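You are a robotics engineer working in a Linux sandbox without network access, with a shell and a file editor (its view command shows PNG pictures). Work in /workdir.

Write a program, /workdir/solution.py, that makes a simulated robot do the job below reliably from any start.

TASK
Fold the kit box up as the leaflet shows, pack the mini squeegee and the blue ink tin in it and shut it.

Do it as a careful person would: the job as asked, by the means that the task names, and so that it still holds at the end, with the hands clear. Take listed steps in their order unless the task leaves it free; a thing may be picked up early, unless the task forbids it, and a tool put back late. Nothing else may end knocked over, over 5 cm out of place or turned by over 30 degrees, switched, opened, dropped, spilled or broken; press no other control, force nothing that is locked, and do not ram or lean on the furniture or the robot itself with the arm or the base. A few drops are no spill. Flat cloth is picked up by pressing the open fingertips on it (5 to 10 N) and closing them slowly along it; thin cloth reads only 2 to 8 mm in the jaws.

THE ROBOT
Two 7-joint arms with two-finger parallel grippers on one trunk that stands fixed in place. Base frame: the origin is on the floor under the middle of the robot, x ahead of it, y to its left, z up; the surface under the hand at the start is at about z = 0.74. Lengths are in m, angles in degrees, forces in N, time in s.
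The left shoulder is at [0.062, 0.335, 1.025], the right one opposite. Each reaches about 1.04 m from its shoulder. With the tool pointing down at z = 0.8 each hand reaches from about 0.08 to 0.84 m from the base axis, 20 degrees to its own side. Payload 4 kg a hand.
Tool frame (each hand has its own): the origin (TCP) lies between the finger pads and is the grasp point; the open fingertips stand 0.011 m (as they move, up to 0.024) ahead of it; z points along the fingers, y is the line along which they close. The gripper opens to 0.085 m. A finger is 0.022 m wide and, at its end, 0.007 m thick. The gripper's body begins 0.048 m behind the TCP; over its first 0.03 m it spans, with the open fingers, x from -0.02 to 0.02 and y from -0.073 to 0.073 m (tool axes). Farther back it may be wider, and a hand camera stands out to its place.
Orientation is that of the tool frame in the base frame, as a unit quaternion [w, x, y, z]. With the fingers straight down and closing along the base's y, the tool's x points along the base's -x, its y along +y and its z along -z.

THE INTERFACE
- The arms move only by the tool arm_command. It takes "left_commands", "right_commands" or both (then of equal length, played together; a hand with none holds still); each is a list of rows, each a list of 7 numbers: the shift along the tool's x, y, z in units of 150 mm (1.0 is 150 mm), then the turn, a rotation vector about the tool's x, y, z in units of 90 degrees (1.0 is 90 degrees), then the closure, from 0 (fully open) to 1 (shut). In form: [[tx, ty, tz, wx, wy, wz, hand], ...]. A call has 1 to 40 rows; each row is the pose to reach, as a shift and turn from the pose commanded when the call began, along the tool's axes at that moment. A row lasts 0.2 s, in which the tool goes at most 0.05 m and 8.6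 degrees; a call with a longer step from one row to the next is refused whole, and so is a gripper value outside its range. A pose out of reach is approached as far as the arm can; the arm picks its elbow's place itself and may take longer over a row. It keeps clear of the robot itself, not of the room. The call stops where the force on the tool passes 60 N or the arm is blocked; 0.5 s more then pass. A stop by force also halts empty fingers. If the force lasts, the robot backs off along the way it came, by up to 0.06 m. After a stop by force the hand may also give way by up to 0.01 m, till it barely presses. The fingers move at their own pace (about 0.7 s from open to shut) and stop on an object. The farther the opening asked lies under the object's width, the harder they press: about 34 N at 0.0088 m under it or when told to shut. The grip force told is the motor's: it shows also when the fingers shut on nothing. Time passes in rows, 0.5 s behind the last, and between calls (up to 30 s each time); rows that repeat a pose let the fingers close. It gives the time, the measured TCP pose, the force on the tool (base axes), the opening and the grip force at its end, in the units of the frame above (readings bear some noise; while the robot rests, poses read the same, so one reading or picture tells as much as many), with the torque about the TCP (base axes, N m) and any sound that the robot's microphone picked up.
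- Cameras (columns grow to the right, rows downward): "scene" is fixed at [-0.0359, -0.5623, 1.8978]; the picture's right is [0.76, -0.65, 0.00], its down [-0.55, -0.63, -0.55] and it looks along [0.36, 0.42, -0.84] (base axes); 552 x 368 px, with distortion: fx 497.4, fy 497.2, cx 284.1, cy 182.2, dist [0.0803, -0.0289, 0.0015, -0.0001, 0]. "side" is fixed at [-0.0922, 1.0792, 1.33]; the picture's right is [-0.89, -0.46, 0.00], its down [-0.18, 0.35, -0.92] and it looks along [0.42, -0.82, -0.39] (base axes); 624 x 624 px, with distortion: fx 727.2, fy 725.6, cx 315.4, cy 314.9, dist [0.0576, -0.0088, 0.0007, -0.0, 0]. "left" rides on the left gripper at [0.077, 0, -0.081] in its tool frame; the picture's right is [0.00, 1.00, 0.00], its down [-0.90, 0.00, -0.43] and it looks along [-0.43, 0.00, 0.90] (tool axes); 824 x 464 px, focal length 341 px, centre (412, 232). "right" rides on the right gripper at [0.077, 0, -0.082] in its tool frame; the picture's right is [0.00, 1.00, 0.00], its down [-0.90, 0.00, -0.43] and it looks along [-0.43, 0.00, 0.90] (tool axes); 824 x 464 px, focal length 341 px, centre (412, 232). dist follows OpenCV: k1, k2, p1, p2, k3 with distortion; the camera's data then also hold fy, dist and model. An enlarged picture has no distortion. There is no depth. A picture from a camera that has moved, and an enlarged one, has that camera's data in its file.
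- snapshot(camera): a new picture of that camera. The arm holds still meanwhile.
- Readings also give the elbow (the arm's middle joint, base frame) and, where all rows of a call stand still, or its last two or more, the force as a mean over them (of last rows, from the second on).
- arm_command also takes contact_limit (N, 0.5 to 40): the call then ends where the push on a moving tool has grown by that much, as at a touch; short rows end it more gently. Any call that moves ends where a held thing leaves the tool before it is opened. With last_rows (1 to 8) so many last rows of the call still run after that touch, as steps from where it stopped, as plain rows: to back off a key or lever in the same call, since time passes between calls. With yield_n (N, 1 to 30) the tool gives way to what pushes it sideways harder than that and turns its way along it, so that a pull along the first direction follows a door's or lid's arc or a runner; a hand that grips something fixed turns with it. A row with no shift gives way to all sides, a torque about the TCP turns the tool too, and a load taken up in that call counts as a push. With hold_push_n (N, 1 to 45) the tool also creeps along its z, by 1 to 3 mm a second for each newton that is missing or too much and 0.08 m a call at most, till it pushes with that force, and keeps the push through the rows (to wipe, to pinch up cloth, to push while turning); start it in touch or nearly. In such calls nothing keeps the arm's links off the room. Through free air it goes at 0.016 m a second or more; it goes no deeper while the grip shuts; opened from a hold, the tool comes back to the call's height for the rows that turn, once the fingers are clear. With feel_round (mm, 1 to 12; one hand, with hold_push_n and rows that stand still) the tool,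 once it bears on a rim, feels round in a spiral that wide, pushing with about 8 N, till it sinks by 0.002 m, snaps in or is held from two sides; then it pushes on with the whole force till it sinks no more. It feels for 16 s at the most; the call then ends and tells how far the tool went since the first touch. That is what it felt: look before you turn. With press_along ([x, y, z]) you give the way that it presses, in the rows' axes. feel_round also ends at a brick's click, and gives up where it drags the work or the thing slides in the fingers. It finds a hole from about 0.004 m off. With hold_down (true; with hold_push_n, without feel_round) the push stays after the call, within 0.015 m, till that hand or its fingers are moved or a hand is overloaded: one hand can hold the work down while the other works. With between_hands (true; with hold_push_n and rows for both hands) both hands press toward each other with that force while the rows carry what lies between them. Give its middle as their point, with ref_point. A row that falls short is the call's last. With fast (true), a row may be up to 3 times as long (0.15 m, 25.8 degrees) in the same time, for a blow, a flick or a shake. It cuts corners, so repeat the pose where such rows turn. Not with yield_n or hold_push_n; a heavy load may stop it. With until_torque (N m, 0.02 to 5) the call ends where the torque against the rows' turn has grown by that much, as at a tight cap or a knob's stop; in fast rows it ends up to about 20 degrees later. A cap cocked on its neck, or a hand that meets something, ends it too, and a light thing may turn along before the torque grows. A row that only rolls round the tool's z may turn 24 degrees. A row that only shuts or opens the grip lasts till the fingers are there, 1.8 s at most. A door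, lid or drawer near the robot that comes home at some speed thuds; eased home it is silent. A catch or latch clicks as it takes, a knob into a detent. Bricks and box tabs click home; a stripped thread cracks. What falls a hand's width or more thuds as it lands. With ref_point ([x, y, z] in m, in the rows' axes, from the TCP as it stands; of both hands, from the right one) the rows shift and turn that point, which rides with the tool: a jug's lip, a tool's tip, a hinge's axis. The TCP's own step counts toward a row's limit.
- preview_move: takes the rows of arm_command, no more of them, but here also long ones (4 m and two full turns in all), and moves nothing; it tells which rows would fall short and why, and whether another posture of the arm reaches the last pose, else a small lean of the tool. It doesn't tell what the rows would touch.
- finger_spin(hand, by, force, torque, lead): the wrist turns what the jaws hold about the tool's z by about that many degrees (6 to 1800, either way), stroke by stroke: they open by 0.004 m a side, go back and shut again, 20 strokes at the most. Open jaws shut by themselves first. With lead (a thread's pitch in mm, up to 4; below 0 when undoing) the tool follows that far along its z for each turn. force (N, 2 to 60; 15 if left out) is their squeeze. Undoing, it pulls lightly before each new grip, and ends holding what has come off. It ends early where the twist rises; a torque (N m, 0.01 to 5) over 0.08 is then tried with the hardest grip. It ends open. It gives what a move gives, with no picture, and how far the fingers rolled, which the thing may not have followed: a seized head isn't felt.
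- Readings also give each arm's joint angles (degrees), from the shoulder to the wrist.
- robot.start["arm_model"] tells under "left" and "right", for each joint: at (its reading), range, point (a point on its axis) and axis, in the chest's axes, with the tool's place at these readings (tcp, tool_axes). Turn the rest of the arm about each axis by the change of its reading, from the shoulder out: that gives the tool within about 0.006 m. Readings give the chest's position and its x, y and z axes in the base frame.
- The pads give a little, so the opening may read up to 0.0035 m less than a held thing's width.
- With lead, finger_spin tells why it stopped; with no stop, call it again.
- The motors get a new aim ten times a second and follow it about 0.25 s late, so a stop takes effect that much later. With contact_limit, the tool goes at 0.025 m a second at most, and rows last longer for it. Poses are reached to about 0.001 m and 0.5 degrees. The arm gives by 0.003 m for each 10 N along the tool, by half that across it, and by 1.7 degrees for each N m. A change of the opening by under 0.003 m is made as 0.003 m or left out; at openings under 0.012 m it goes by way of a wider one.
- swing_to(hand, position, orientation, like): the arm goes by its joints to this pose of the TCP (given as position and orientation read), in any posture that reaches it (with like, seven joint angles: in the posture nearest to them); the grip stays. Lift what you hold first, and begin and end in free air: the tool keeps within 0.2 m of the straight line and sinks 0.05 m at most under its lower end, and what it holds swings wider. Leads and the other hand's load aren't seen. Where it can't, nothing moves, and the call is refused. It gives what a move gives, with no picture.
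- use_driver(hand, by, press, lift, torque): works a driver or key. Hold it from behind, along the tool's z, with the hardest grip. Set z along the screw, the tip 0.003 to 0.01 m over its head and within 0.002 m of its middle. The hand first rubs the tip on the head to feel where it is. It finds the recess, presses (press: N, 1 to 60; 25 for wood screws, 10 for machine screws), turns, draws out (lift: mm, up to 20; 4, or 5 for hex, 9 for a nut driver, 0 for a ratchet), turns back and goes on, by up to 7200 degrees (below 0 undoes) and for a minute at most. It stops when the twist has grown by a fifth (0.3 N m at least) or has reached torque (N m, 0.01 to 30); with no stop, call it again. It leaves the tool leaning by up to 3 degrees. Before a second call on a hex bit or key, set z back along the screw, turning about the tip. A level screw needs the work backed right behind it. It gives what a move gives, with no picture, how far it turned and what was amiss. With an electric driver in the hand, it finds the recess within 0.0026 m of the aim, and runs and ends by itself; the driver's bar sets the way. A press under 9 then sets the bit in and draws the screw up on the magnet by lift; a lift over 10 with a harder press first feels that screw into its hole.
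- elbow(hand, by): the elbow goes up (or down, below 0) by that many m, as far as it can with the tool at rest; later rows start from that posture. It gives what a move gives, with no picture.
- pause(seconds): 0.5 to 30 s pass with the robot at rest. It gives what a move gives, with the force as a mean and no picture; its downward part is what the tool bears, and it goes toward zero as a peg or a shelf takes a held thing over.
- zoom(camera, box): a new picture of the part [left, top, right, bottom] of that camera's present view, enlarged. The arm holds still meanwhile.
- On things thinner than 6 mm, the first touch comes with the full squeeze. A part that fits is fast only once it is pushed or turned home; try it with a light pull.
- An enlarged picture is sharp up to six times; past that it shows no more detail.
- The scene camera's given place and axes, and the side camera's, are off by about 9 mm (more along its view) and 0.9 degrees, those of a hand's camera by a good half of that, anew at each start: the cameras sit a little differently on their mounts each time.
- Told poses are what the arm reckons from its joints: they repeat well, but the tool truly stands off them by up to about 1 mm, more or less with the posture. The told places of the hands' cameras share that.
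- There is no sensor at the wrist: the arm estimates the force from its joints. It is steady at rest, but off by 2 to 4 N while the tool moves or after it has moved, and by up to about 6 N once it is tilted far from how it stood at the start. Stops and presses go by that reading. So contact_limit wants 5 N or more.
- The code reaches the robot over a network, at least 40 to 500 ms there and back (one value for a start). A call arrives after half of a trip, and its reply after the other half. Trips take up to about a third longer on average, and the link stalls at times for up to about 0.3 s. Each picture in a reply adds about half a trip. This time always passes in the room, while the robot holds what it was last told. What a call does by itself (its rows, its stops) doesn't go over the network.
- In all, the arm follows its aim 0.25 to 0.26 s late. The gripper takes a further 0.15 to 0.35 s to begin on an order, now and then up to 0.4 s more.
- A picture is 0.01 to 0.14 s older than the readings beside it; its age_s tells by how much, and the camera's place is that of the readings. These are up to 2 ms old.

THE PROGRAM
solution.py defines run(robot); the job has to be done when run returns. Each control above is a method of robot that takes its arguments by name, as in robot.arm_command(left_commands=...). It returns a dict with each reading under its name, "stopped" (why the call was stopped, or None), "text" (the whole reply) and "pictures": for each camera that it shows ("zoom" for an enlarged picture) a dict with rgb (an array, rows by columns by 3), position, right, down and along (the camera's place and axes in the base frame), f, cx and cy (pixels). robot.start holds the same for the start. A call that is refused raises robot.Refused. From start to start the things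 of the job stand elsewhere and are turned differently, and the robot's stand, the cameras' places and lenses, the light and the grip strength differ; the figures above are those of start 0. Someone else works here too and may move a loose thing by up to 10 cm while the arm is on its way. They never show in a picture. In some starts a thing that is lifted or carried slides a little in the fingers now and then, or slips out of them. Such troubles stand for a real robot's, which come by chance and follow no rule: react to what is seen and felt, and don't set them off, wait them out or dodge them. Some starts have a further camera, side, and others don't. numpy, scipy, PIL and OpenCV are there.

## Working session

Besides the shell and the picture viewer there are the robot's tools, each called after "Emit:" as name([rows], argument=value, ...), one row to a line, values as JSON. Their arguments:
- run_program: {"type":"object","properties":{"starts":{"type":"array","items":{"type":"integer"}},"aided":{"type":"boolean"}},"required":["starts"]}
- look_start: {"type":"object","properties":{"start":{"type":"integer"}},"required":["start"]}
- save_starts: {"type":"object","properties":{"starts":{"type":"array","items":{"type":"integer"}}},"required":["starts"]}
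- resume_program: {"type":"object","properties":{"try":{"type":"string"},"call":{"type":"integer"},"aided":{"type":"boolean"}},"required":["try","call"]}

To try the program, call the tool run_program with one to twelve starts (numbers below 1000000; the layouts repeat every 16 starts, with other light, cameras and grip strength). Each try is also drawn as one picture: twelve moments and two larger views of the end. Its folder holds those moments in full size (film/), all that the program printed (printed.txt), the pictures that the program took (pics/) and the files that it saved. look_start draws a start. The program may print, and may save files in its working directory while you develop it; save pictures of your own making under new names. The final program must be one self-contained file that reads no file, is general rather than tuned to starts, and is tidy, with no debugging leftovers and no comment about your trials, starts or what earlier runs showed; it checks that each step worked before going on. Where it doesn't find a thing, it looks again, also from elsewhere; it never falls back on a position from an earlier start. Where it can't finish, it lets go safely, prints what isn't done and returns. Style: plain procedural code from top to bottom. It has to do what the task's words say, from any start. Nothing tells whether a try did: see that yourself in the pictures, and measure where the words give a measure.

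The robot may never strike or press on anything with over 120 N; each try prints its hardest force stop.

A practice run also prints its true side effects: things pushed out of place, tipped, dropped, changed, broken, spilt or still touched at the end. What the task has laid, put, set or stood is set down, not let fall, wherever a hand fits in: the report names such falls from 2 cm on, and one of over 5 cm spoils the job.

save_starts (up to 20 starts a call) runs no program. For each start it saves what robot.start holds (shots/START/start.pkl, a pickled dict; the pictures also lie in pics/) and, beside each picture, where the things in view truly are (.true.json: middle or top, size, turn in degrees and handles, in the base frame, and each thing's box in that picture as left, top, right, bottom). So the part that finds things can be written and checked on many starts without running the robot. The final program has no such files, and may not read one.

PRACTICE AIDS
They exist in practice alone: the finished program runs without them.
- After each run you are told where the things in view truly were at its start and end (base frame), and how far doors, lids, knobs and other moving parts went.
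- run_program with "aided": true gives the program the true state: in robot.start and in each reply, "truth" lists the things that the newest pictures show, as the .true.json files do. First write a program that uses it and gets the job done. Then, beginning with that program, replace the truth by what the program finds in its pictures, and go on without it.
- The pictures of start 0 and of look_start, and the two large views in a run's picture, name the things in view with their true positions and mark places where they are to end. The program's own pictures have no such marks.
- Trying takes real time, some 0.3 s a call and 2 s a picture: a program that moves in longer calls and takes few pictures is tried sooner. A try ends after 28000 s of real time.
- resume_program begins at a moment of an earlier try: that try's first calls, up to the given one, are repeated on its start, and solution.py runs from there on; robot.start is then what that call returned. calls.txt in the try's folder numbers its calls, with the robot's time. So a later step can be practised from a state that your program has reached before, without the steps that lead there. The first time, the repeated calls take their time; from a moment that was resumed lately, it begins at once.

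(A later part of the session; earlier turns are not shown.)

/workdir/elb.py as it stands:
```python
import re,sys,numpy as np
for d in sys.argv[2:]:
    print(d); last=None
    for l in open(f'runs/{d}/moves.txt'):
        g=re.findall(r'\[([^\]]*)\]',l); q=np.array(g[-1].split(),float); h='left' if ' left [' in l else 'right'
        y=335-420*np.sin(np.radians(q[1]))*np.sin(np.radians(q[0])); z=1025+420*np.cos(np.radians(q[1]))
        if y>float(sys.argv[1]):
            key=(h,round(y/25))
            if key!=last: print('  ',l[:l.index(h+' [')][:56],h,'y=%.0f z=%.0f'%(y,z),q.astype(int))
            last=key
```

Emit:
run_program(starts=[17,29,16,18,21,23,24,25], aided=true)

```text
start 17: the program ran to its end; ended at 738 s after 301 calls; force stops 0; side effects: none; picture: runs/063_start17/film.png
truly, at the start (base frame, m): kit box middle [0.473, 0.141, 0.741], turned -177.0 degrees; mini squeegee middle [0.422, -0.268, 0.748], turned -22.0 degrees; kit box inside top [0.473, 0.14, 0.743], turned -177.0 degrees; blue ink tin middle [0.354, -0.185, 0.748], turned 89.0 degrees; kit box front wall middle [0.468, 0.242, 0.741], turned to -0.0 degrees (shut 90.0, open 0.0); kit box left side middle [0.588, 0.147, 0.741], turned to -0.0 degrees (shut 90.0, open 0.0); kit box left front ear middle [0.584, 0.244, 0.741], turned to -0.0 degrees (shut 90.0, open 0.0); kit box wall top middle [0.467, 0.274, 0.741], turned to -0.0 degrees (shut 90.0, open 0.0); kit box inner wall middle [0.465, 0.306, 0.741], turned to -0.0 degrees (shut 90.0, open 0.0); kit box lid flap middle [0.486, -0.145, 0.741], turned to -0.0 degrees (shut 90.0, open 0.0); kit box back wall middle [0.477, 0.041, 0.741], turned to -0.0 degrees (shut 90.0, open 0.0); box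 leaflet middle [0.727, 0.074, 0.873], turned -89.0 degrees; kit box left back ear middle [0.593, 0.049, 0.741], turned to 0.0 degrees (shut 90.0, open 0.0); kit box right side middle [0.357, 0.136, 0.741], turned to -0.0 degrees (shut 90.0, open 0.0); kit box right front ear middle [0.353, 0.234, 0.741], turned to -0.0 degrees (shut 90.0, open 0.0); kit box lid middle [0.482, -0.055, 0.741], turned to 0.0 degrees (shut 90.0, open 0.0)
truly, at the end (base frame, m): kit box middle [0.436, 0.002, 0.741], turned -179.0 degrees; mini squeegee middle [0.439, -0.029, 0.751], turned 0.0 degrees; kit box inside top [0.436, 0.0, 0.743], turned -179.0 degrees; blue ink tin middle [0.438, 0.031, 0.751], turned -178.0 degrees; lid middle [0.78, -0.5, 0.821], turned -85.0 degrees; empty teal ink tub middle [0.78, -0.5, 0.781], turned -85.0 degrees; kit box wall top middle [0.435, 0.071, 0.799], turned to 91.4 degrees (shut 90.0, open 0.0); kit box front wall middle [0.435, 0.074, 0.771], turned to 89.5 degrees (shut 90.0, open 0.0); kit box left front ear middle [0.492, 0.071, 0.771], turned to 89.6 degrees (shut 90.0, open 0.0); kit box back wall middle [0.437, -0.07, 0.771], turned to 87.9 degrees (shut 90.0, open 0.0); kit box left back ear middle [0.494, -0.066, 0.771], turned to 89.5 degrees (shut 90.0, open 0.0); kit box inner wall middle [0.435, 0.067, 0.771], turned to 87.9 degrees (shut 90.0, open 0.0); kit box lid flap middle [0.435, 0.062, 0.772], turned to 86.5 degrees (shut 90.0, open 0.0); kit box right front ear middle [0.378, 0.07, 0.771], turned to 89.6 degrees (shut 90.0, open 0.0); kit box right back ear middle [0.38, -0.067, 0.771], turned to 89.5 degrees (shut 90.0, open 0.0)
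truly, parts that move: kit box front wall turns from 90 (shut) to 0 (open) degrees: -0 at the start, -0.1 to 90.5 on the way, 89.5 at the end; kit box left side turns from 90 (shut) to 0 (open) degrees: -0 at the start, -0 to 159.3 on the way, 90 at the end; kit box left front ear turns from 90 (shut) to 0 (open) degrees: -0 at the start, -72.8 to 146.6 on the way, 89.6 at the end; kit box wall top turns from 90 (shut) to 0 (open) degrees: -0 at the start, -0.2 to 91.4 on the way, 91.4 at the end; kit box inner wall turns from 90 (shut) to 0 (open) degrees: -0 at the start, -1.8 to 100 on the way, 87.9 at the end; kit box lid flap turns from 90 (shut) to 0 (open) degrees: -0 at the start, -0 to 114.2 on the way, 86.5 at the end; kit box back wall turns from 90 (shut) to 0 (open) degrees: -0 at the start, -0.2 to 90.4 on the way, 87.9 at the end; kit box left back ear turns from 90 (shut) to 0 (open) degrees: 0 at the start, -72.7 to 148.1 on the way, 89.5 at the end
The box is folded, packed and shut.

start 29: the program ran to its end; ended at 820 s after 290 calls; force stops 0; side effects: none; picture: runs/063_start29/film.png
truly, at the start (base frame, m): kit box middle [0.462, 0.041, 0.741], turned -11.0 degrees; mini squeegee middle [0.402, -0.348, 0.748], turned -143.0 degrees; kit box inside top [0.463, 0.042, 0.743], turned -11.0 degrees; blue ink tin middle [0.47, -0.236, 0.748], turned 98.0 degrees; kit box inner wall middle [0.432, -0.121, 0.741], turned to -0.0 degrees (shut 90.0, open 0.0); kit box wall top middle [0.438, -0.09, 0.741], turned to -0.0 degrees (shut 90.0, open 0.0); kit box right front ear middle [0.558, -0.076, 0.741], turned to -0.0 degrees (shut 90.0, open 0.0); kit box front wall middle [0.444, -0.058, 0.741], turned to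 -0.0 degrees (shut 90.0, open 0.0); kit box back wall middle [0.481, 0.14, 0.741], turned to -0.0 degrees (shut 90.0, open 0.0); kit box left side middle [0.348, 0.062, 0.741], turned to -0.0 degrees (shut 90.0, open 0.0); kit box right side middle [0.576, 0.02, 0.741], turned to -0.0 degrees (shut 90.0, open 0.0); kit box left back ear middle [0.366, 0.158, 0.741], turned to 0.0 degrees (shut 90.0, open 0.0); kit box left front ear middle [0.331, -0.034, 0.741], turned to -0.0 degrees (shut 90.0, open 0.0); kit box right back ear middle [0.594, 0.116, 0.741], turned to 0.0 degrees (shut 90.0, open 0.0); kit box lid middle [0.498, 0.234, 0.741], turned to 0.0 degrees (shut 90.0, open 0.0); kit box left lid wing middle [0.397, 0.256, 0.741], turned to 0.0 degrees (shut 90.0, open 0.0)
truly, at the end (base frame, m): kit box middle [0.476, 0.004, 0.741], turned -5.0 degrees; mini squeegee middle [0.482, 0.036, 0.751], turned 175.0 degrees; kit box inside top [0.477, 0.006, 0.743], turned -5.0 degrees; blue ink tin middle [0.477, -0.014, 0.751], turned 164.0 degrees; lid middle [0.83, -0.5, 0.821], turned -85.0 degrees; empty teal ink tub middle [0.83, -0.5, 0.781], turned -85.0 degrees; kit box wall top middle [0.47, -0.064, 0.799], turned to 91.4 degrees (shut 90.0, open 0.0); kit box back wall middle [0.483, 0.076, 0.771], turned to 87.9 degrees (shut 90.0, open 0.0); kit box left back ear middle [0.426, 0.077, 0.771], turned to 89.5 degrees (shut 90.0, open 0.0); kit box front wall middle [0.47, -0.068, 0.771], turned to 89.5 degrees (shut 90.0, open 0.0); kit box right front ear middle [0.527, -0.069, 0.771], turned to 89.6 degrees (shut 90.0, open 0.0); kit box right back ear middle [0.54, 0.067, 0.771], turned to 89.5 degrees (shut 90.0, open 0.0); kit box inner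 wall middle [0.471, -0.06, 0.771], turned to 87.9 degrees (shut 90.0, open 0.0); kit box lid flap middle [0.471, -0.056, 0.771], turned to 86.1 degrees (shut 90.0, open 0.0); kit box left front ear middle [0.413, -0.059, 0.771], turned to 89.6 degrees (shut 90.0, open 0.0); box leaflet middle [0.775, 0.121, 0.873], turned -86.0 degrees
truly, parts that move: kit box inner wall turns from 90 (shut) to 0 (open) degrees: -0 at the start, -2.4 to 99 on the way, 87.9 at the end; kit box wall top turns from 90 (shut) to 0 (open) degrees: -0 at the start, -0.1 to 96.8 on the way, 91.4 at the end; kit box right front ear turns from 90 (shut) to 0 (open) degrees: -0 at the start, -75.5 to 148.1 on the way, 89.6 at the end; kit box front wall turns from 90 (shut) to 0 (open) degrees: -0 at the start, -0.1 to 90.5 on the way, 89.5 at the end; kit box back wall turns from 90 (shut) to 0 (open) degrees: -0 at the start, -0.2 to 90.4 on the way, 87.9 at the end; kit box left side turns from 90 (shut) to 0 (open) degrees: -0 at the start, -0 to 159.9 on the way, 89.9 at the end; kit box right side turns from 90 (shut) to 0 (open) degrees: -0 at the start, -0 to 160.1 on the way, 89.9 at the end; kit box left back ear turns from 90 (shut) to 0 (open) degrees: 0 at the start, -74.5 to 154.5 on the way, 89.5 at the end
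The box is folded, packed and shut.

start 16: the program ran to its end; ended at 714 s after 314 calls; force stops 0; side effects: none; picture: runs/063_start16/film.png
truly, at the start (base frame, m): kit box middle [0.533, 0.029, 0.741], turned 16.0 degrees; mini squeegee middle [0.346, -0.211, 0.748], turned 32.0 degrees; kit box inside top [0.533, 0.031, 0.743], turned 16.0 degrees; blue ink tin middle [0.478, -0.256, 0.748], turned 96.0 degrees; kit box left back ear middle [0.395, 0.092, 0.741], turned to 0.0 degrees (shut 90.0, open 0.0); kit box back wall middle [0.505, 0.126, 0.741], turned to -0.0 degrees (shut 90.0, open 0.0); kit box left side middle [0.422, -0.002, 0.741], turned to -0.0 degrees (shut 90.0, open 0.0); kit box left front ear middle [0.449, -0.096, 0.741], turned to -0.0 degrees (shut 90.0, open 0.0); kit box inner wall middle [0.578, -0.129, 0.741], turned to -0.0 degrees (shut 90.0, open 0.0); kit box left lid wing middle [0.379, 0.193, 0.741], turned to 0.0 degrees (shut 90.0, open 0.0); kit box lid middle [0.479, 0.218, 0.741], turned to 0.0 degrees (shut 90.0, open 0.0); kit box wall top middle [0.569, -0.099, 0.741], turned to -0.0 degrees (shut 90.0, open 0.0); kit box front wall middle [0.561, -0.068, 0.741], turned to -0.0 degrees (shut 90.0, open 0.0); kit box right back ear middle [0.617, 0.155, 0.741], turned to 0.0 degrees (shut 90.0, open 0.0); kit box right side middle [0.644, 0.061, 0.741], turned to -0.0 degrees (shut 90.0, open 0.0); kit box right lid wing middle [0.578, 0.25, 0.741], turned to 0.0 degrees (shut 90.0, open 0.0)
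truly, at the end (base frame, m): kit box middle [0.485, 0.005, 0.741], turned 3.0 degrees; mini squeegee middle [0.485, 0.036, 0.751], turned 3.0 degrees; kit box inside top [0.485, 0.007, 0.743], turned 3.0 degrees; blue ink tin middle [0.487, -0.015, 0.751], turned 172.0 degrees; kit box back wall middle [0.481, 0.077, 0.771], turned to 88.0 degrees (shut 90.0, open 0.0); kit box wall top middle [0.488, -0.064, 0.799], turned to 90.8 degrees (shut 90.0, open 0.0); box leaflet middle [0.797, 0.209, 0.873], turned -85.0 degrees; kit box right back ear middle [0.538, 0.076, 0.771], turned to 89.5 degrees (shut 90.0, open 0.0); kit box left back ear middle [0.424, 0.07, 0.771], turned to 89.5 degrees (shut 90.0, open 0.0); kit box front wall middle [0.488, -0.067, 0.771], turned to 89.5 degrees (shut 90.0, open 0.0); kit box left front ear middle [0.431, -0.066, 0.771], turned to 89.6 degrees (shut 90.0, open 0.0); kit box inner wall middle [0.488, -0.06, 0.771], turned to 88.5 degrees (shut 90.0, open 0.0); kit box lid flap middle [0.488, -0.055, 0.771], turned to 85.9 degrees (shut 90.0, open 0.0); kit box right front ear middle [0.545, -0.061, 0.771], turned to 89.6 degrees (shut 90.0, open 0.0); lid middle [0.88, -0.5, 0.821], turned -85.0 degrees
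truly, parts that move: kit box left back ear turns from 90 (shut) to 0 (open) degrees: 0 at the start, -68.3 to 146.1 on the way, 89.5 at the end; kit box back wall turns from 90 (shut) to 0 (open) degrees: -0 at the start, -0.2 to 90.4 on the way, 88 at the end; kit box left side turns from 90 (shut) to 0 (open) degrees: -0 at the start, -0 to 157.9 on the way, 89.9 at the end; kit box left front ear turns from 90 (shut) to 0 (open) degrees: -0 at the start, -68.4 to 148 on the way, 89.6 at the end; kit box inner wall turns from 90 (shut) to 0 (open) degrees: -0 at the start, -0.8 to 100 on the way, 88.5 at the end; kit box left lid wing turns from 90 (shut) to 0 (open) degrees: 0 at the start, 0 to 164.4 on the way, 97.1 at the end; kit box lid turns from 90 (shut) to 0 (open) degrees: 0 at the start, -0.4 to 94 on the way, 93.9 at the end; kit box wall top turns from 90 (shut) to 0 (open) degrees: -0 at the start, -0.2 to 96.7 on the way, 90.8 at the end
The box is folded, packed and shut.

start 18: the program ran to its end; ended at 805 s after 350 calls; force stops 0; side effects: none; picture: runs/063_start18/film.png
truly, at the start (base frame, m): kit box middle [0.395, 0.1, 0.741], turned 6.0 degrees; mini squeegee middle [0.452, -0.26, 0.748], turned 22.0 degrees; kit box inside top [0.394, 0.102, 0.743], turned 6.0 degrees; blue ink tin middle [0.511, -0.167, 0.748], turned -175.0 degrees; kit box right side middle [0.51, 0.111, 0.741], turned to -0.0 degrees (shut 90.0, open 0.0); kit box right front ear middle [0.519, 0.014, 0.741], turned to -0.0 degrees (shut 90.0, open 0.0); kit box right back ear middle [0.5, 0.208, 0.741], turned to 0.0 degrees (shut 90.0, open 0.0); kit box front wall middle [0.405, 0.0, 0.741], turned to -0.0 degrees (shut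 90.0, open 0.0); kit box back wall middle [0.385, 0.2, 0.741], turned to -0.0 degrees (shut 90.0, open 0.0); kit box wall top middle [0.408, -0.033, 0.741], turned to -0.0 degrees (shut 90.0, open 0.0); kit box inner wall middle [0.411, -0.064, 0.741], turned to -0.0 degrees (shut 90.0, open 0.0); kit box right lid wing middle [0.478, 0.309, 0.741], turned to 0.0 degrees (shut 90.0, open 0.0); lid middle [0.88, -0.4, 0.821], turned -85.0 degrees; kit box lid middle [0.375, 0.295, 0.741], turned to -0.0 degrees (shut 90.0, open 0.0); kit box left side middle [0.28, 0.089, 0.741], turned to -0.0 degrees (shut 90.0, open 0.0); box leaflet middle [0.844, 0.225, 0.873], turned -87.0 degrees
truly, at the end (base frame, m): kit box middle [0.471, 0.011, 0.741], turned 0.0 degrees; mini squeegee middle [0.475, 0.039, 0.751], turned 0.0 degrees; kit box inside top [0.471, 0.012, 0.743], turned 0.0 degrees; blue ink tin middle [0.474, -0.013, 0.751], turned -110.0 degrees; kit box back wall middle [0.471, 0.083, 0.771], turned to 87.9 degrees (shut 90.0, open 0.0); kit box right back ear middle [0.528, 0.079, 0.771], turned to 89.5 degrees (shut 90.0, open 0.0); kit box left back ear middle [0.414, 0.079, 0.771], turned to 89.5 degrees (shut 90.0, open 0.0); kit box wall top middle [0.472, -0.058, 0.799], turned to 92.2 degrees (shut 90.0, open 0.0); kit box front wall middle [0.472, -0.061, 0.771], turned to 89.5 degrees (shut 90.0, open 0.0); lid middle [0.88, -0.4, 0.821], turned -85.0 degrees; kit box right front ear middle [0.529, -0.058, 0.771], turned to 89.6 degrees (shut 90.0, open 0.0); kit box inner wall middle [0.472, -0.054, 0.771], turned to 87.1 degrees (shut 90.0, open 0.0); kit box left front ear middle [0.414, -0.058, 0.771], turned to 89.6 degrees (shut 90.0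, open 0.0); kit box lid flap middle [0.472, -0.05, 0.772], turned to 86.6 degrees (shut 90.0, open 0.0); box leaflet middle [0.844, 0.225, 0.873], turned -87.0 degrees; empty teal ink tub middle [0.88, -0.4, 0.781], turned -85.0 degrees
truly, parts that move: kit box right side turns from 90 (shut) to 0 (open) degrees: -0 at the start, -0 to 158.5 on the way, 89.6 at the end; kit box right front ear turns from 90 (shut) to 0 (open) degrees: -0 at the start, -70.3 to 147.1 on the way, 89.6 at the end; kit box right back ear turns from 90 (shut) to 0 (open) degrees: 0 at the start, -70.3 to 147.6 on the way, 89.5 at the end; kit box front wall turns from 90 (shut) to 0 (open) degrees: -0 at the start, -0.1 to 90.5 on the way, 89.5 at the end; kit box back wall turns from 90 (shut) to 0 (open) degrees: -0 at the start, -2.3 to 90.4 on the way, 87.9 at the end; kit box wall top turns from 90 (shut) to 0 (open) degrees: -0 at the start, -0.2 to 93.8 on the way, 92.2 at the end; kit box inner wall turns from 90 (shut) to 0 (open) degrees: -0 at the start, -0.9 to 132.8 on the way, 87.1 at the end; kit box right lid wing turns from 90 (shut) to 0 (open) degrees: 0 at the start, 0 to 168.1 on the way, 99.6 at the end
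The box is folded, packed and shut.

start 21: the program ran to its end; ended at 755 s after 319 calls; force stops 0; side effects: none; picture: runs/063_start21/film.png
truly, at the start (base frame, m): kit box middle [0.383, 0.127, 0.741], turned 16.0 degrees; mini squeegee middle [0.338, -0.191, 0.748], turned 66.0 degrees; kit box inside top [0.382, 0.129, 0.743], turned 16.0 degrees; blue ink tin middle [0.565, -0.206, 0.748], turned 10.0 degrees; kit box right side middle [0.494, 0.158, 0.741], turned to -0.0 degrees (shut 90.0, open 0.0); kit box back wall middle [0.355, 0.224, 0.741], turned to -0.0 degrees (shut 90.0, open 0.0); kit box right back ear middle [0.467, 0.252, 0.741], turned to 0.0 degrees (shut 90.0, open 0.0); kit box inner wall middle [0.428, -0.032, 0.741], turned to -0.0 degrees (shut 90.0, open 0.0); kit box right front ear middle [0.52, 0.064, 0.741], turned to -0.0 degrees (shut 90.0, open 0.0); kit box front wall middle [0.41, 0.03, 0.741], turned to -0.0 degrees (shut 90.0, open 0.0); kit box wall top middle [0.419, -0.001, 0.741], turned to -0.0 degrees (shut 90.0, open 0.0); kit box left side middle [0.271, 0.096, 0.741], turned to -0.0 degrees (shut 90.0, open 0.0); kit box lid middle [0.33, 0.316, 0.741], turned to 0.0 degrees (shut 90.0, open 0.0); kit box right lid wing middle [0.428, 0.347, 0.741], turned to 0.0 degrees (shut 90.0, open 0.0); kit box left back ear middle [0.245, 0.19, 0.741], turned to 0.0 degrees (shut 90.0, open 0.0); kit box left front ear middle [0.298, 0.002, 0.741], turned to -0.0 degrees (shut 90.0, open 0.0)
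truly, at the end (base frame, m): kit box middle [0.465, 0.013, 0.741], turned 2.0 degrees; mini squeegee middle [0.466, 0.044, 0.751], turned 2.0 degrees; kit box inside top [0.465, 0.015, 0.743], turned 2.0 degrees; blue ink tin middle [0.467, -0.008, 0.751], turned 82.0 degrees; lid middle [0.83, -0.4, 0.821], turned -85.0 degrees; kit box back wall middle [0.463, 0.086, 0.771], turned to 87.9 degrees (shut 90.0, open 0.0); empty teal ink tub middle [0.83, -0.4, 0.781], turned -85.0 degrees; kit box right back ear middle [0.52, 0.083, 0.771], turned to 89.5 degrees (shut 90.0, open 0.0); kit box left back ear middle [0.406, 0.08, 0.771], turned to 89.5 degrees (shut 90.0, open 0.0); kit box wall top middle [0.468, -0.055, 0.8], turned to 89.4 degrees (shut 90.0, open 0.0); kit box front wall middle [0.468, -0.059, 0.771], turned to 89.5 degrees (shut 90.0, open 0.0); kit box inner wall middle [0.467, -0.052, 0.771], turned to 89.9 degrees (shut 90.0, open 0.0); kit box right front ear middle [0.525, -0.053, 0.771], turned to 89.6 degrees (shut 90.0, open 0.0); kit box left front ear middle [0.41, -0.057, 0.771], turned to 89.6 degrees (shut 90.0, open 0.0); kit box lid flap middle [0.467, -0.047, 0.773], turned to 87.0 degrees (shut 90.0, open 0.0); kit box lid middle [0.465, 0.02, 0.799], turned to 92.8 degrees (shut 90.0, open 0.0)
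truly, parts that move: kit box right side turns from 90 (shut) to 0 (open) degrees: -0 at the start, -0 to 160.2 on the way, 89.9 at the end; kit box back wall turns from 90 (shut) to 0 (open) degrees: -0 at the start, -0.2 to 90.4 on the way, 87.9 at the end; kit box right back ear turns from 90 (shut) to 0 (open) degrees: 0 at the start, -75.6 to 148.1 on the way, 89.5 at the end; kit box inner wall turns from 90 (shut) to 0 (open) degrees: -0 at the start, -0.9 to 102 on the way, 89.9 at the end; kit box right front ear turns from 90 (shut) to 0 (open) degrees: -0 at the start, -75.6 to 146.1 on the way, 89.6 at the end; kit box front wall turns from 90 (shut) to 0 (open) degrees: -0 at the start, -0.1 to 90.5 on the way, 89.5 at the end; kit box wall top turns from 90 (shut) to 0 (open) degrees: -0 at the start, -0.2 to 95.4 on the way, 89.4 at the end; kit box left side turns from 90 (shut) to 0 (open) degrees: -0 at the start, -0 to 159.3 on the way, 89.9 at the end
The box is folded, packed and shut.

start 23: the program ran to its end; ended at 823 s after 334 calls; force stops 0; side effects: none; picture: runs/063_start23/film.png
truly, at the start (base frame, m): kit box middle [0.442, 0.198, 0.741], turned -20.0 degrees; mini squeegee middle [0.554, -0.023, 0.748], turned 13.0 degrees; kit box inside top [0.443, 0.2, 0.743], turned -20.0 degrees; blue ink tin middle [0.343, -0.042, 0.748], turned -138.0 degrees; kit box right front ear middle [0.517, 0.067, 0.741], turned to -0.0 degrees (shut 90.0, open 0.0); kit box inner wall middle [0.385, 0.044, 0.741], turned to -0.0 degrees (shut 90.0, open 0.0); kit box back wall middle [0.477, 0.293, 0.741], turned to -0.0 degrees (shut 90.0, open 0.0); kit box wall top middle [0.396, 0.073, 0.741], turned to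 -0.0 degrees (shut 90.0, open 0.0); kit box left back ear middle [0.367, 0.33, 0.741], turned to 0.0 degrees (shut 90.0, open 0.0); kit box front wall middle [0.407, 0.104, 0.741], turned to -0.0 degrees (shut 90.0, open 0.0); kit box lid middle [0.51, 0.383, 0.741], turned to -0.0 degrees (shut 90.0, open 0.0); kit box left lid wing middle [0.414, 0.422, 0.741], turned to 0.0 degrees (shut 90.0, open 0.0); kit box left side middle [0.333, 0.238, 0.741], turned to -0.0 degrees (shut 90.0, open 0.0); kit box right back ear middle [0.584, 0.25, 0.741], turned to 0.0 degrees (shut 90.0, open 0.0); kit box right side middle [0.55, 0.158, 0.741], turned to -0.0 degrees (shut 90.0, open 0.0); kit box right lid wing middle [0.608, 0.35, 0.741], turned to 0.0 degrees (shut 90.0, open 0.0)
truly, at the end (base frame, m): kit box middle [0.473, 0.008, 0.741], turned -4.0 degrees; mini squeegee middle [0.477, 0.04, 0.751], turned -4.0 degrees; kit box inside top [0.473, 0.01, 0.743], turned -4.0 degrees; blue ink tin middle [0.474, -0.01, 0.751], turned -85.0 degrees; kit box back wall middle [0.478, 0.081, 0.771], turned to 87.9 degrees (shut 90.0, open 0.0); kit box wall top middle [0.468, -0.06, 0.799], turned to 91.9 degrees (shut 90.0, open 0.0); kit box left back ear middle [0.42, 0.08, 0.771], turned to 89.5 degrees (shut 90.0, open 0.0); kit box right back ear middle [0.534, 0.073, 0.771], turned to 89.5 degrees (shut 90.0, open 0.0); kit box front wall middle [0.468, -0.064, 0.771], turned to 89.5 degrees (shut 90.0, open 0.0); kit box right front ear middle [0.525, -0.064, 0.771], turned to 89.6 degrees (shut 90.0, open 0.0); lid middle [0.88, -0.4, 0.821], turned -85.0 degrees; kit box inner wall middle [0.469, -0.057, 0.771], turned to 87.4 degrees (shut 90.0, open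 0.0); kit box lid flap middle [0.469, -0.052, 0.771], turned to 86.1 degrees (shut 90.0, open 0.0); kit box left front ear middle [0.411, -0.056, 0.771], turned to 89.6 degrees (shut 90.0, open 0.0); empty teal ink tub middle [0.88, -0.4, 0.781], turned -85.0 degrees
truly, parts that move: kit box right front ear turns from 90 (shut) to 0 (open) degrees: -0 at the start, -73.5 to 146.7 on the way, 89.6 at the end; kit box inner wall turns from 90 (shut) to 0 (open) degrees: -0 at the start, -5.9 to 99.8 on the way, 87.4 at the end; kit box back wall turns from 90 (shut) to 0 (open) degrees: -0 at the start, -0.2 to 90.4 on the way, 87.9 at the end; kit box wall top turns from 90 (shut) to 0 (open) degrees: -0 at the start, -0.2 to 97.6 on the way, 91.9 at the end; kit box left back ear turns from 90 (shut) to 0 (open) degrees: 0 at the start, -74.7 to 151.8 on the way, 89.5 at the end; kit box front wall turns from 90 (shut) to 0 (open) degrees: -0 at the start, -0.1 to 90.5 on the way, 89.5 at the end; kit box lid turns from 90 (shut) to 0 (open) degrees: -0 at the start, -0.3 to 93.8 on the way, 93.7 at the end; kit box left lid wing turns from 90 (shut) to 0 (open) degrees: 0 at the start, 0 to 167.2 on the way, 99.2 at the end
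The box is folded, packed and shut.

start 24: the program ran to its end; ended at 792 s after 355 calls; force stops 0; side effects: none; picture: runs/063_start24/film.png
truly, at the start (base frame, m): kit box middle [0.424, 0.261, 0.741], turned -15.0 degrees; mini squeegee middle [0.305, -0.001, 0.748], turned -24.0 degrees; kit box inside top [0.425, 0.263, 0.743], turned -15.0 degrees; blue ink tin middle [0.47, -0.033, 0.748], turned 74.0 degrees; kit box lid middle [0.474, 0.451, 0.741], turned to 0.0 degrees (shut 90.0, open 0.0); kit box back wall middle [0.45, 0.359, 0.741], turned to -0.0 degrees (shut 90.0, open 0.0); kit box left lid wing middle [0.374, 0.481, 0.741], turned to 0.0 degrees (shut 90.0, open 0.0); kit box lid flap middle [0.497, 0.539, 0.741], turned to -0.0 degrees (shut 90.0, open 0.0); kit box right lid wing middle [0.575, 0.428, 0.741], turned to 0.0 degrees (shut 90.0, open 0.0); kit box left back ear middle [0.337, 0.385, 0.741], turned to 0.0 degrees (shut 90.0, open 0.0); kit box right back ear middle [0.561, 0.327, 0.741], turned to 0.0 degrees (shut 90.0, open 0.0); kit box inner wall middle [0.383, 0.102, 0.741], turned to -0.0 degrees (shut 90.0, open 0.0); kit box wall top middle [0.391, 0.133, 0.741], turned to -0.0 degrees (shut 90.0, open 0.0); kit box front wall middle [0.399, 0.164, 0.741], turned to -0.0 degrees (shut 90.0, open 0.0); kit box left side middle [0.312, 0.291, 0.741], turned to -0.0 degrees (shut 90.0, open 0.0); kit box right side middle [0.536, 0.232, 0.741], turned to -0.0 degrees (shut 90.0, open 0.0)
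truly, at the end (base frame, m): kit box middle [0.472, 0.018, 0.741], turned -2.0 degrees; mini squeegee middle [0.477, 0.045, 0.751], turned -3.0 degrees; kit box inside top [0.472, 0.02, 0.743], turned -2.0 degrees; blue ink tin middle [0.472, -0.003, 0.751], turned 129.0 degrees; lid middle [0.83, -0.35, 0.821], turned -85.0 degrees; box leaflet middle [0.787, 0.224, 0.873], turned -86.0 degrees; kit box back wall middle [0.474, 0.091, 0.771], turned to 87.9 degrees (shut 90.0, open 0.0); kit box left back ear middle [0.417, 0.089, 0.771], turned to 89.5 degrees (shut 90.0, open 0.0); kit box right back ear middle [0.531, 0.084, 0.771], turned to 89.5 degrees (shut 90.0, open 0.0); empty teal ink tub middle [0.83, -0.35, 0.781], turned -85.0 degrees; kit box wall top middle [0.469, -0.05, 0.799], turned to 93.5 degrees (shut 90.0, open 0.0); kit box front wall middle [0.469, -0.054, 0.771], turned to 89.5 degrees (shut 90.0, open 0.0); kit box right front ear middle [0.526, -0.052, 0.771], turned to 89.6 degrees (shut 90.0, open 0.0); kit box inner wall middle [0.469, -0.047, 0.77], turned to 86.0 degrees (shut 90.0, open 0.0); kit box lid flap middle [0.469, -0.042, 0.771], turned to 85.8 degrees (shut 90.0, open 0.0); kit box left front ear middle [0.412, -0.048, 0.771], turned to 89.6 degrees (shut 90.0, open 0.0)
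truly, parts that move: kit box lid turns from 90 (shut) to 0 (open) degrees: 0 at the start, -0.7 to 93.8 on the way, 93.7 at the end; kit box back wall turns from 90 (shut) to 0 (open) degrees: -0 at the start, -2.1 to 90.4 on the way, 87.9 at the end; kit box left lid wing turns from 90 (shut) to 0 (open) degrees: 0 at the start, 0 to 165.8 on the way, 98.1 at the end; kit box lid flap turns from 90 (shut) to 0 (open) degrees: -0 at the start, -0 to 114.6 on the way, 85.8 at the end; kit box right lid wing turns from 90 (shut) to 0 (open) degrees: 0 at the start, 0 to 166.5 on the way, 98.6 at the end; kit box left back ear turns from 90 (shut) to 0 (open) degrees: 0 at the start, -72.6 to 149.2 on the way, 89.5 at the end; kit box right back ear turns from 90 (shut) to 0 (open) degrees: 0 at the start, -75.9 to 145.4 on the way, 89.5 at the end; kit box inner wall turns from 90 (shut) to 0 (open) degrees: -0 at the start, -1 to 117.8 on the way, 86 at the end
The box is folded, packed and shut.

start 25: the program ran to its end; ended at 772 s after 316 calls; force stops 0; side effects: none; picture: runs/063_start25/film.png
truly, at the start (base frame, m): kit box middle [0.406, 0.149, 0.741], turned -2.0 degrees; mini squeegee middle [0.358, -0.235, 0.748], turned -66.0 degrees; kit box inside top [0.406, 0.151, 0.743], turned -2.0 degrees; blue ink tin middle [0.601, -0.17, 0.748], turned -118.0 degrees; kit box back wall middle [0.41, 0.25, 0.741], turned to -0.0 degrees (shut 90.0, open 0.0); kit box right side middle [0.522, 0.145, 0.741], turned to -0.0 degrees (shut 90.0, open 0.0); kit box front wall middle [0.402, 0.049, 0.741], turned to -0.0 degrees (shut 90.0, open 0.0); kit box right back ear middle [0.526, 0.242, 0.741], turned to 0.0 degrees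 (shut 90.0, open 0.0); kit box left side middle [0.291, 0.154, 0.741], turned to -0.0 degrees (shut 90.0, open 0.0); kit box inner wall middle [0.4, -0.016, 0.741], turned to -0.0 degrees (shut 90.0, open 0.0); kit box right front ear middle [0.518, 0.047, 0.741], turned to -0.0 degrees (shut 90.0, open 0.0); kit box wall top middle [0.401, 0.016, 0.741], turned to -0.0 degrees (shut 90.0, open 0.0); kit box left back ear middle [0.295, 0.252, 0.741], turned to 0.0 degrees (shut 90.0, open 0.0); kit box left front ear middle [0.287, 0.057, 0.741], turned to -0.0 degrees (shut 90.0, open 0.0); kit box lid middle [0.414, 0.346, 0.741], turned to -0.0 degrees (shut 90.0, open 0.0); kit box right lid wing middle [0.518, 0.345, 0.741], turned to 0.0 degrees (shut 90.0, open 0.0)
truly, at the end (base frame, m): kit box middle [0.445, 0.013, 0.741], turned -4.0 degrees; kit box inside top [0.445, 0.015, 0.743], turned -4.0 degrees; blue ink tin middle [0.446, -0.007, 0.751], turned -27.0 degrees; lid middle [0.83, -0.45, 0.821], turned -85.0 degrees; empty teal ink tub middle [0.83, -0.45, 0.781], turned -85.0 degrees; kit box back wall middle [0.449, 0.085, 0.771], turned to 88.0 degrees (shut 90.0, open 0.0); kit box right back ear middle [0.505, 0.078, 0.77], turned to 89.5 degrees (shut 90.0, open 0.0); kit box left back ear middle [0.392, 0.085, 0.77], turned to 89.5 degrees (shut 90.0, open 0.0); kit box wall top middle [0.441, -0.056, 0.8], turned to 89.8 degrees (shut 90.0, open 0.0); kit box right front ear middle [0.497, -0.059, 0.77], turned to 89.6 degrees (shut 90.0, open 0.0); kit box front wall middle [0.44, -0.059, 0.771], turned to 89.6 degrees (shut 90.0, open 0.0); kit box inner wall middle [0.441, -0.052, 0.771], turned to 90.3 degrees (shut 90.0, open 0.0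); kit box lid flap middle [0.441, -0.048, 0.771], turned to 85.2 degrees (shut 90.0, open 0.0); kit box left front ear middle [0.384, -0.052, 0.77], turned to 89.6 degrees (shut 90.0, open 0.0)
truly, parts that move: kit box back wall turns from 90 (shut) to 0 (open) degrees: -0 at the start, -0.2 to 90.4 on the way, 88 at the end; kit box right side turns from 90 (shut) to 0 (open) degrees: -0 at the start, -0 to 160.3 on the way, 91.2 at the end; kit box front wall turns from 90 (shut) to 0 (open) degrees: -0 at the start, -0.1 to 90.5 on the way, 89.6 at the end; kit box right back ear turns from 90 (shut) to 0 (open) degrees: 0 at the start, -76 to 149 on the way, 89.5 at the end; kit box left side turns from 90 (shut) to 0 (open) degrees: -0 at the start, -0 to 159.7 on the way, 90 at the end; kit box inner wall turns from 90 (shut) to 0 (open) degrees: -0 at the start, -2.1 to 111.5 on the way, 90.3 at the end; kit box right front ear turns from 90 (shut) to 0 (open) degrees: -0 at the start, -76 to 147.9 on the way, 89.6 at the end; kit box wall top turns from 90 (shut) to 0 (open) degrees: -0 at the start, -0.2 to 97.4 on the way, 89.8 at the end
The box is folded, packed and shut.
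```

```bash
cd /workdir; for d in runs/063_start*; do echo "== $d"; grep -c "" $d/log.txt; grep ">>" $d/log.txt | cut -c1-170 | head -5; grep "inspect_lid\|END" $d/log.txt | cut -c1-200; python3 elb.py 520 ${d#runs/} | tail -n +2; done; grep -n "sight\|look_into" runs/063_start25/log.txt | cut -c1-170 | tail -14
```

```text
== runs/063_start16
58
175 t=395 >> roll_inner_wall:1032 fold_front:1051 ['heard: click, click']
310 t=702 inspect_lid  276/0 (485.2 4.3 2.8) err 0.6 -0.4 0.1 front=90/90 top=86/91 back=87/88 lid=92/94 flap=88/86 s-=83/90 e-+=82/90 e+-=83/90
314 t=714 END clicks 2
   168 376.0 travel:307 roll_inner_wall:1023 fold_front:1  right y=554 z=1248 [-38  58 -59 105  27  39 -22]
   289 639.7 lift_lid:1148 shut_lid:1201  left y=597 z=1235 [-46  60 -36 106 -36  49  49]
   290 642.5 lift_lid:1150 shut_lid:1201  left y=580 z=1254 [-44  57 -38 108 -38  48  46]
== runs/063_start17
57
164 t=398 >> roll_inner_wall:1032 fold_front:1051 ['heard: click, click']
297 t=725 inspect_lid  276/0 (436.2 0.5 0.8) err 0.3 -1.8 -0.0 front=90/90 top=86/91 back=87/88 lid=92/93 flap=88/86 s-=84/90 e-+=83/90
301 t=738 END clicks 2
   277 661.6 lift_lid:1148 shut_lid:1201  right y=568 z=1260 [-42  56 -28 110 -41  52  57]
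   278 663.7 lift_lid:1150 shut_lid:1201  right y=548 z=1284 [-40  52 -30 113 -44  51  55]
== runs/063_start18
58
203 t=462 >> press_wall_top:1000 roll_inner_wall:1041 fol ['heard: click, click']
346 t=790 inspect_lid  278/0 (471.9 8.0 0.2) err 0.6 -2.6 -0.2 front=91/90 top=85/92 back=86/88 lid=92/93 flap=88/87 s-=84/90 e-+=82/90 e++=80/90
350 t=805 END clicks 2
== runs/063_start21
58
168 t=396 >> roll_inner_wall:1032 fold_front:1051 ['heard: click, click']
315 t=742 inspect_lid  272/0 (468.4 10.4 1.8) err 3.1 -2.8 -0.3 top=86/89 back=86/88 lid=92/93 flap=88/87 s-=84/90 e-+=82/90
319 t=755 END clicks 2
   160 375.3 travel:307 roll_inner_wall:1023 fold_front:1  right y=532 z=1278 [-36  53 -54 110  18  33 -16]
   295 680.6 lift_lid:1148 shut_lid:1201  left y=598 z=1241 [-47  59 -34 108 -35  50  51]
   296 682.6 lift_lid:1150 shut_lid:1201  left y=585 z=1260 [-46  56 -36 110 -38  49  49]
== runs/063_start23
60
185 t=442 >> roll_inner_wall:1032 fold_front:1051 ['heard: click, click']
330 t=809 inspect_lid  268/0 (473.9 8.5 -3.8) err 0.9 0.5 0.3 front=90/90 top=86/92 back=87/88 lid=91/94 flap=88/86 e-+=81/90 e++=81/90
334 t=823 END clicks 2
   310 743.7 lift_lid:1148 shut_lid:1201  left y=576 z=1229 [-41  61 -32  97 -32  58  46]
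   311 745.9 lift_lid:1150 shut_lid:1201  left y=561 z=1254 [-40  57 -34 100 -34  56  44]
== runs/063_start24
59
214 t=466 >> press_wall_top:1000 roll_inner_wall:1041 fol ['heard: click, click']
351 t=778 inspect_lid  267/0 (471.5 15.9 -2.4) err -0.1 -2.5 -0.2 back=86/88 lid=92/94 flap=88/86 s-=84/90 e++=80/90
355 t=792 END clicks 2
== runs/063_start25
58
154 t=384 >> roll_inner_wall:1032 fold_front:1051 ['heard: click, click']
312 t=758 inspect_lid  277/0 (445.9 11.3 -3.5) err 1.1 -1.4 0.0 front=91/90 top=86/90 back=87/88 lid=92/94 flap=88/85 s-=84/90 e-+=82/90
316 t=772 END clicks 2
   111 260.1 travel:307 hold:846 fold_ears:948  left y=520 z=1222 [-30  62 -81 109  48  42 120]
   292 695.4 lift_lid:1148 shut_lid:1201  left y=585 z=1241 [-44  59 -32 103 -32  56  50]
== runs/063_start29
54
151 t=432 >> roll_inner_wall:1032 fold_front:1051 ['heard: click, click']
286 t=804 inspect_lid  263/0 (478.2 3.6 -5.3) err 1.9 -0.4 -0.0 front=90/90 top=87/91 back=88/88 lid=90/94 flap=88/86 e-+=82/90 e++=82/90
290 t=820 END clicks 2
   144 409.4 travel:307 roll_inner_wall:1023 fold_front:1  right y=523 z=1306 [-37  48 -50 117  10  24 -15]
   266 735.8 lift_lid:1148 shut_lid:1201  left y=566 z=1229 [-39  61 -31  94 -32  60  46]
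   267 738.2 lift_lid:1150 shut_lid:1201  left y=554 z=1248 [-38  58 -33  97 -34  58  44]
7: 21 t=45 sight gee put_down [ 364.9 -281.2    8.6] err [-5.1 -1.2 -1.4] z=38 tilt=0
8: 26 t=51 sight gee put_down [ 369.8 -279.7   10.5] err [-2.2 -0.7  0.5] z=8 tilt=0
42:232 t=579 look_into_box 94/0 (445.6 11.5 -4.3) err 1.0 -0.9 0.0
43:235 t=584 sight gee pick_up [ 369.6 -279.9   10.1] err [-2.4 -0.9  0.1] z=8 tilt=0
44:242 t=594 sight gee pick_up None 
45:246 t=601 sight gee search_item [ 470.4 -274.9   10.6] err [0.4 0.1 0.6] z=8 tilt=0
46:249 t=607 sight gee pick_up [ 467.6 -276.3   10.2] err [-2.4 -1.3  0.2] z=8 tilt=0
47:255 t=618 sight gee put_down [449.2  46.  169.6] err [-0.8  3.  -6.4] z=82 tilt=1
48:260 t=625 sight gee put_down [447.8  38.4 175.7] err [-1.2 -0.6 -0.3] z=11 tilt=0
49:262 t=630 look_into_box 100/0 (445.5 11.8 -4.3) err 0.7 -0.6 -0.1
50:264 t=634 sight tin pick_up [ 598.5 -171.5  135. ] err [-2.5 -1.5  0. ] z=8 tilt=0
51:270 t=648 sight tin put_down [442.  -13.8 116.6] err [-2.  -4.8 -0. ] z=83 tilt=1
52:275 t=655 sight tin put_down [445.6 -10.7  90. ] err [-0.4 -3.7 -0. ] z=11 tilt=0
53:278 t=662 look_into_box 96/0 (445.8 11.9 -4.3) err 1.0 -0.5 -0.1 front=84/90
```

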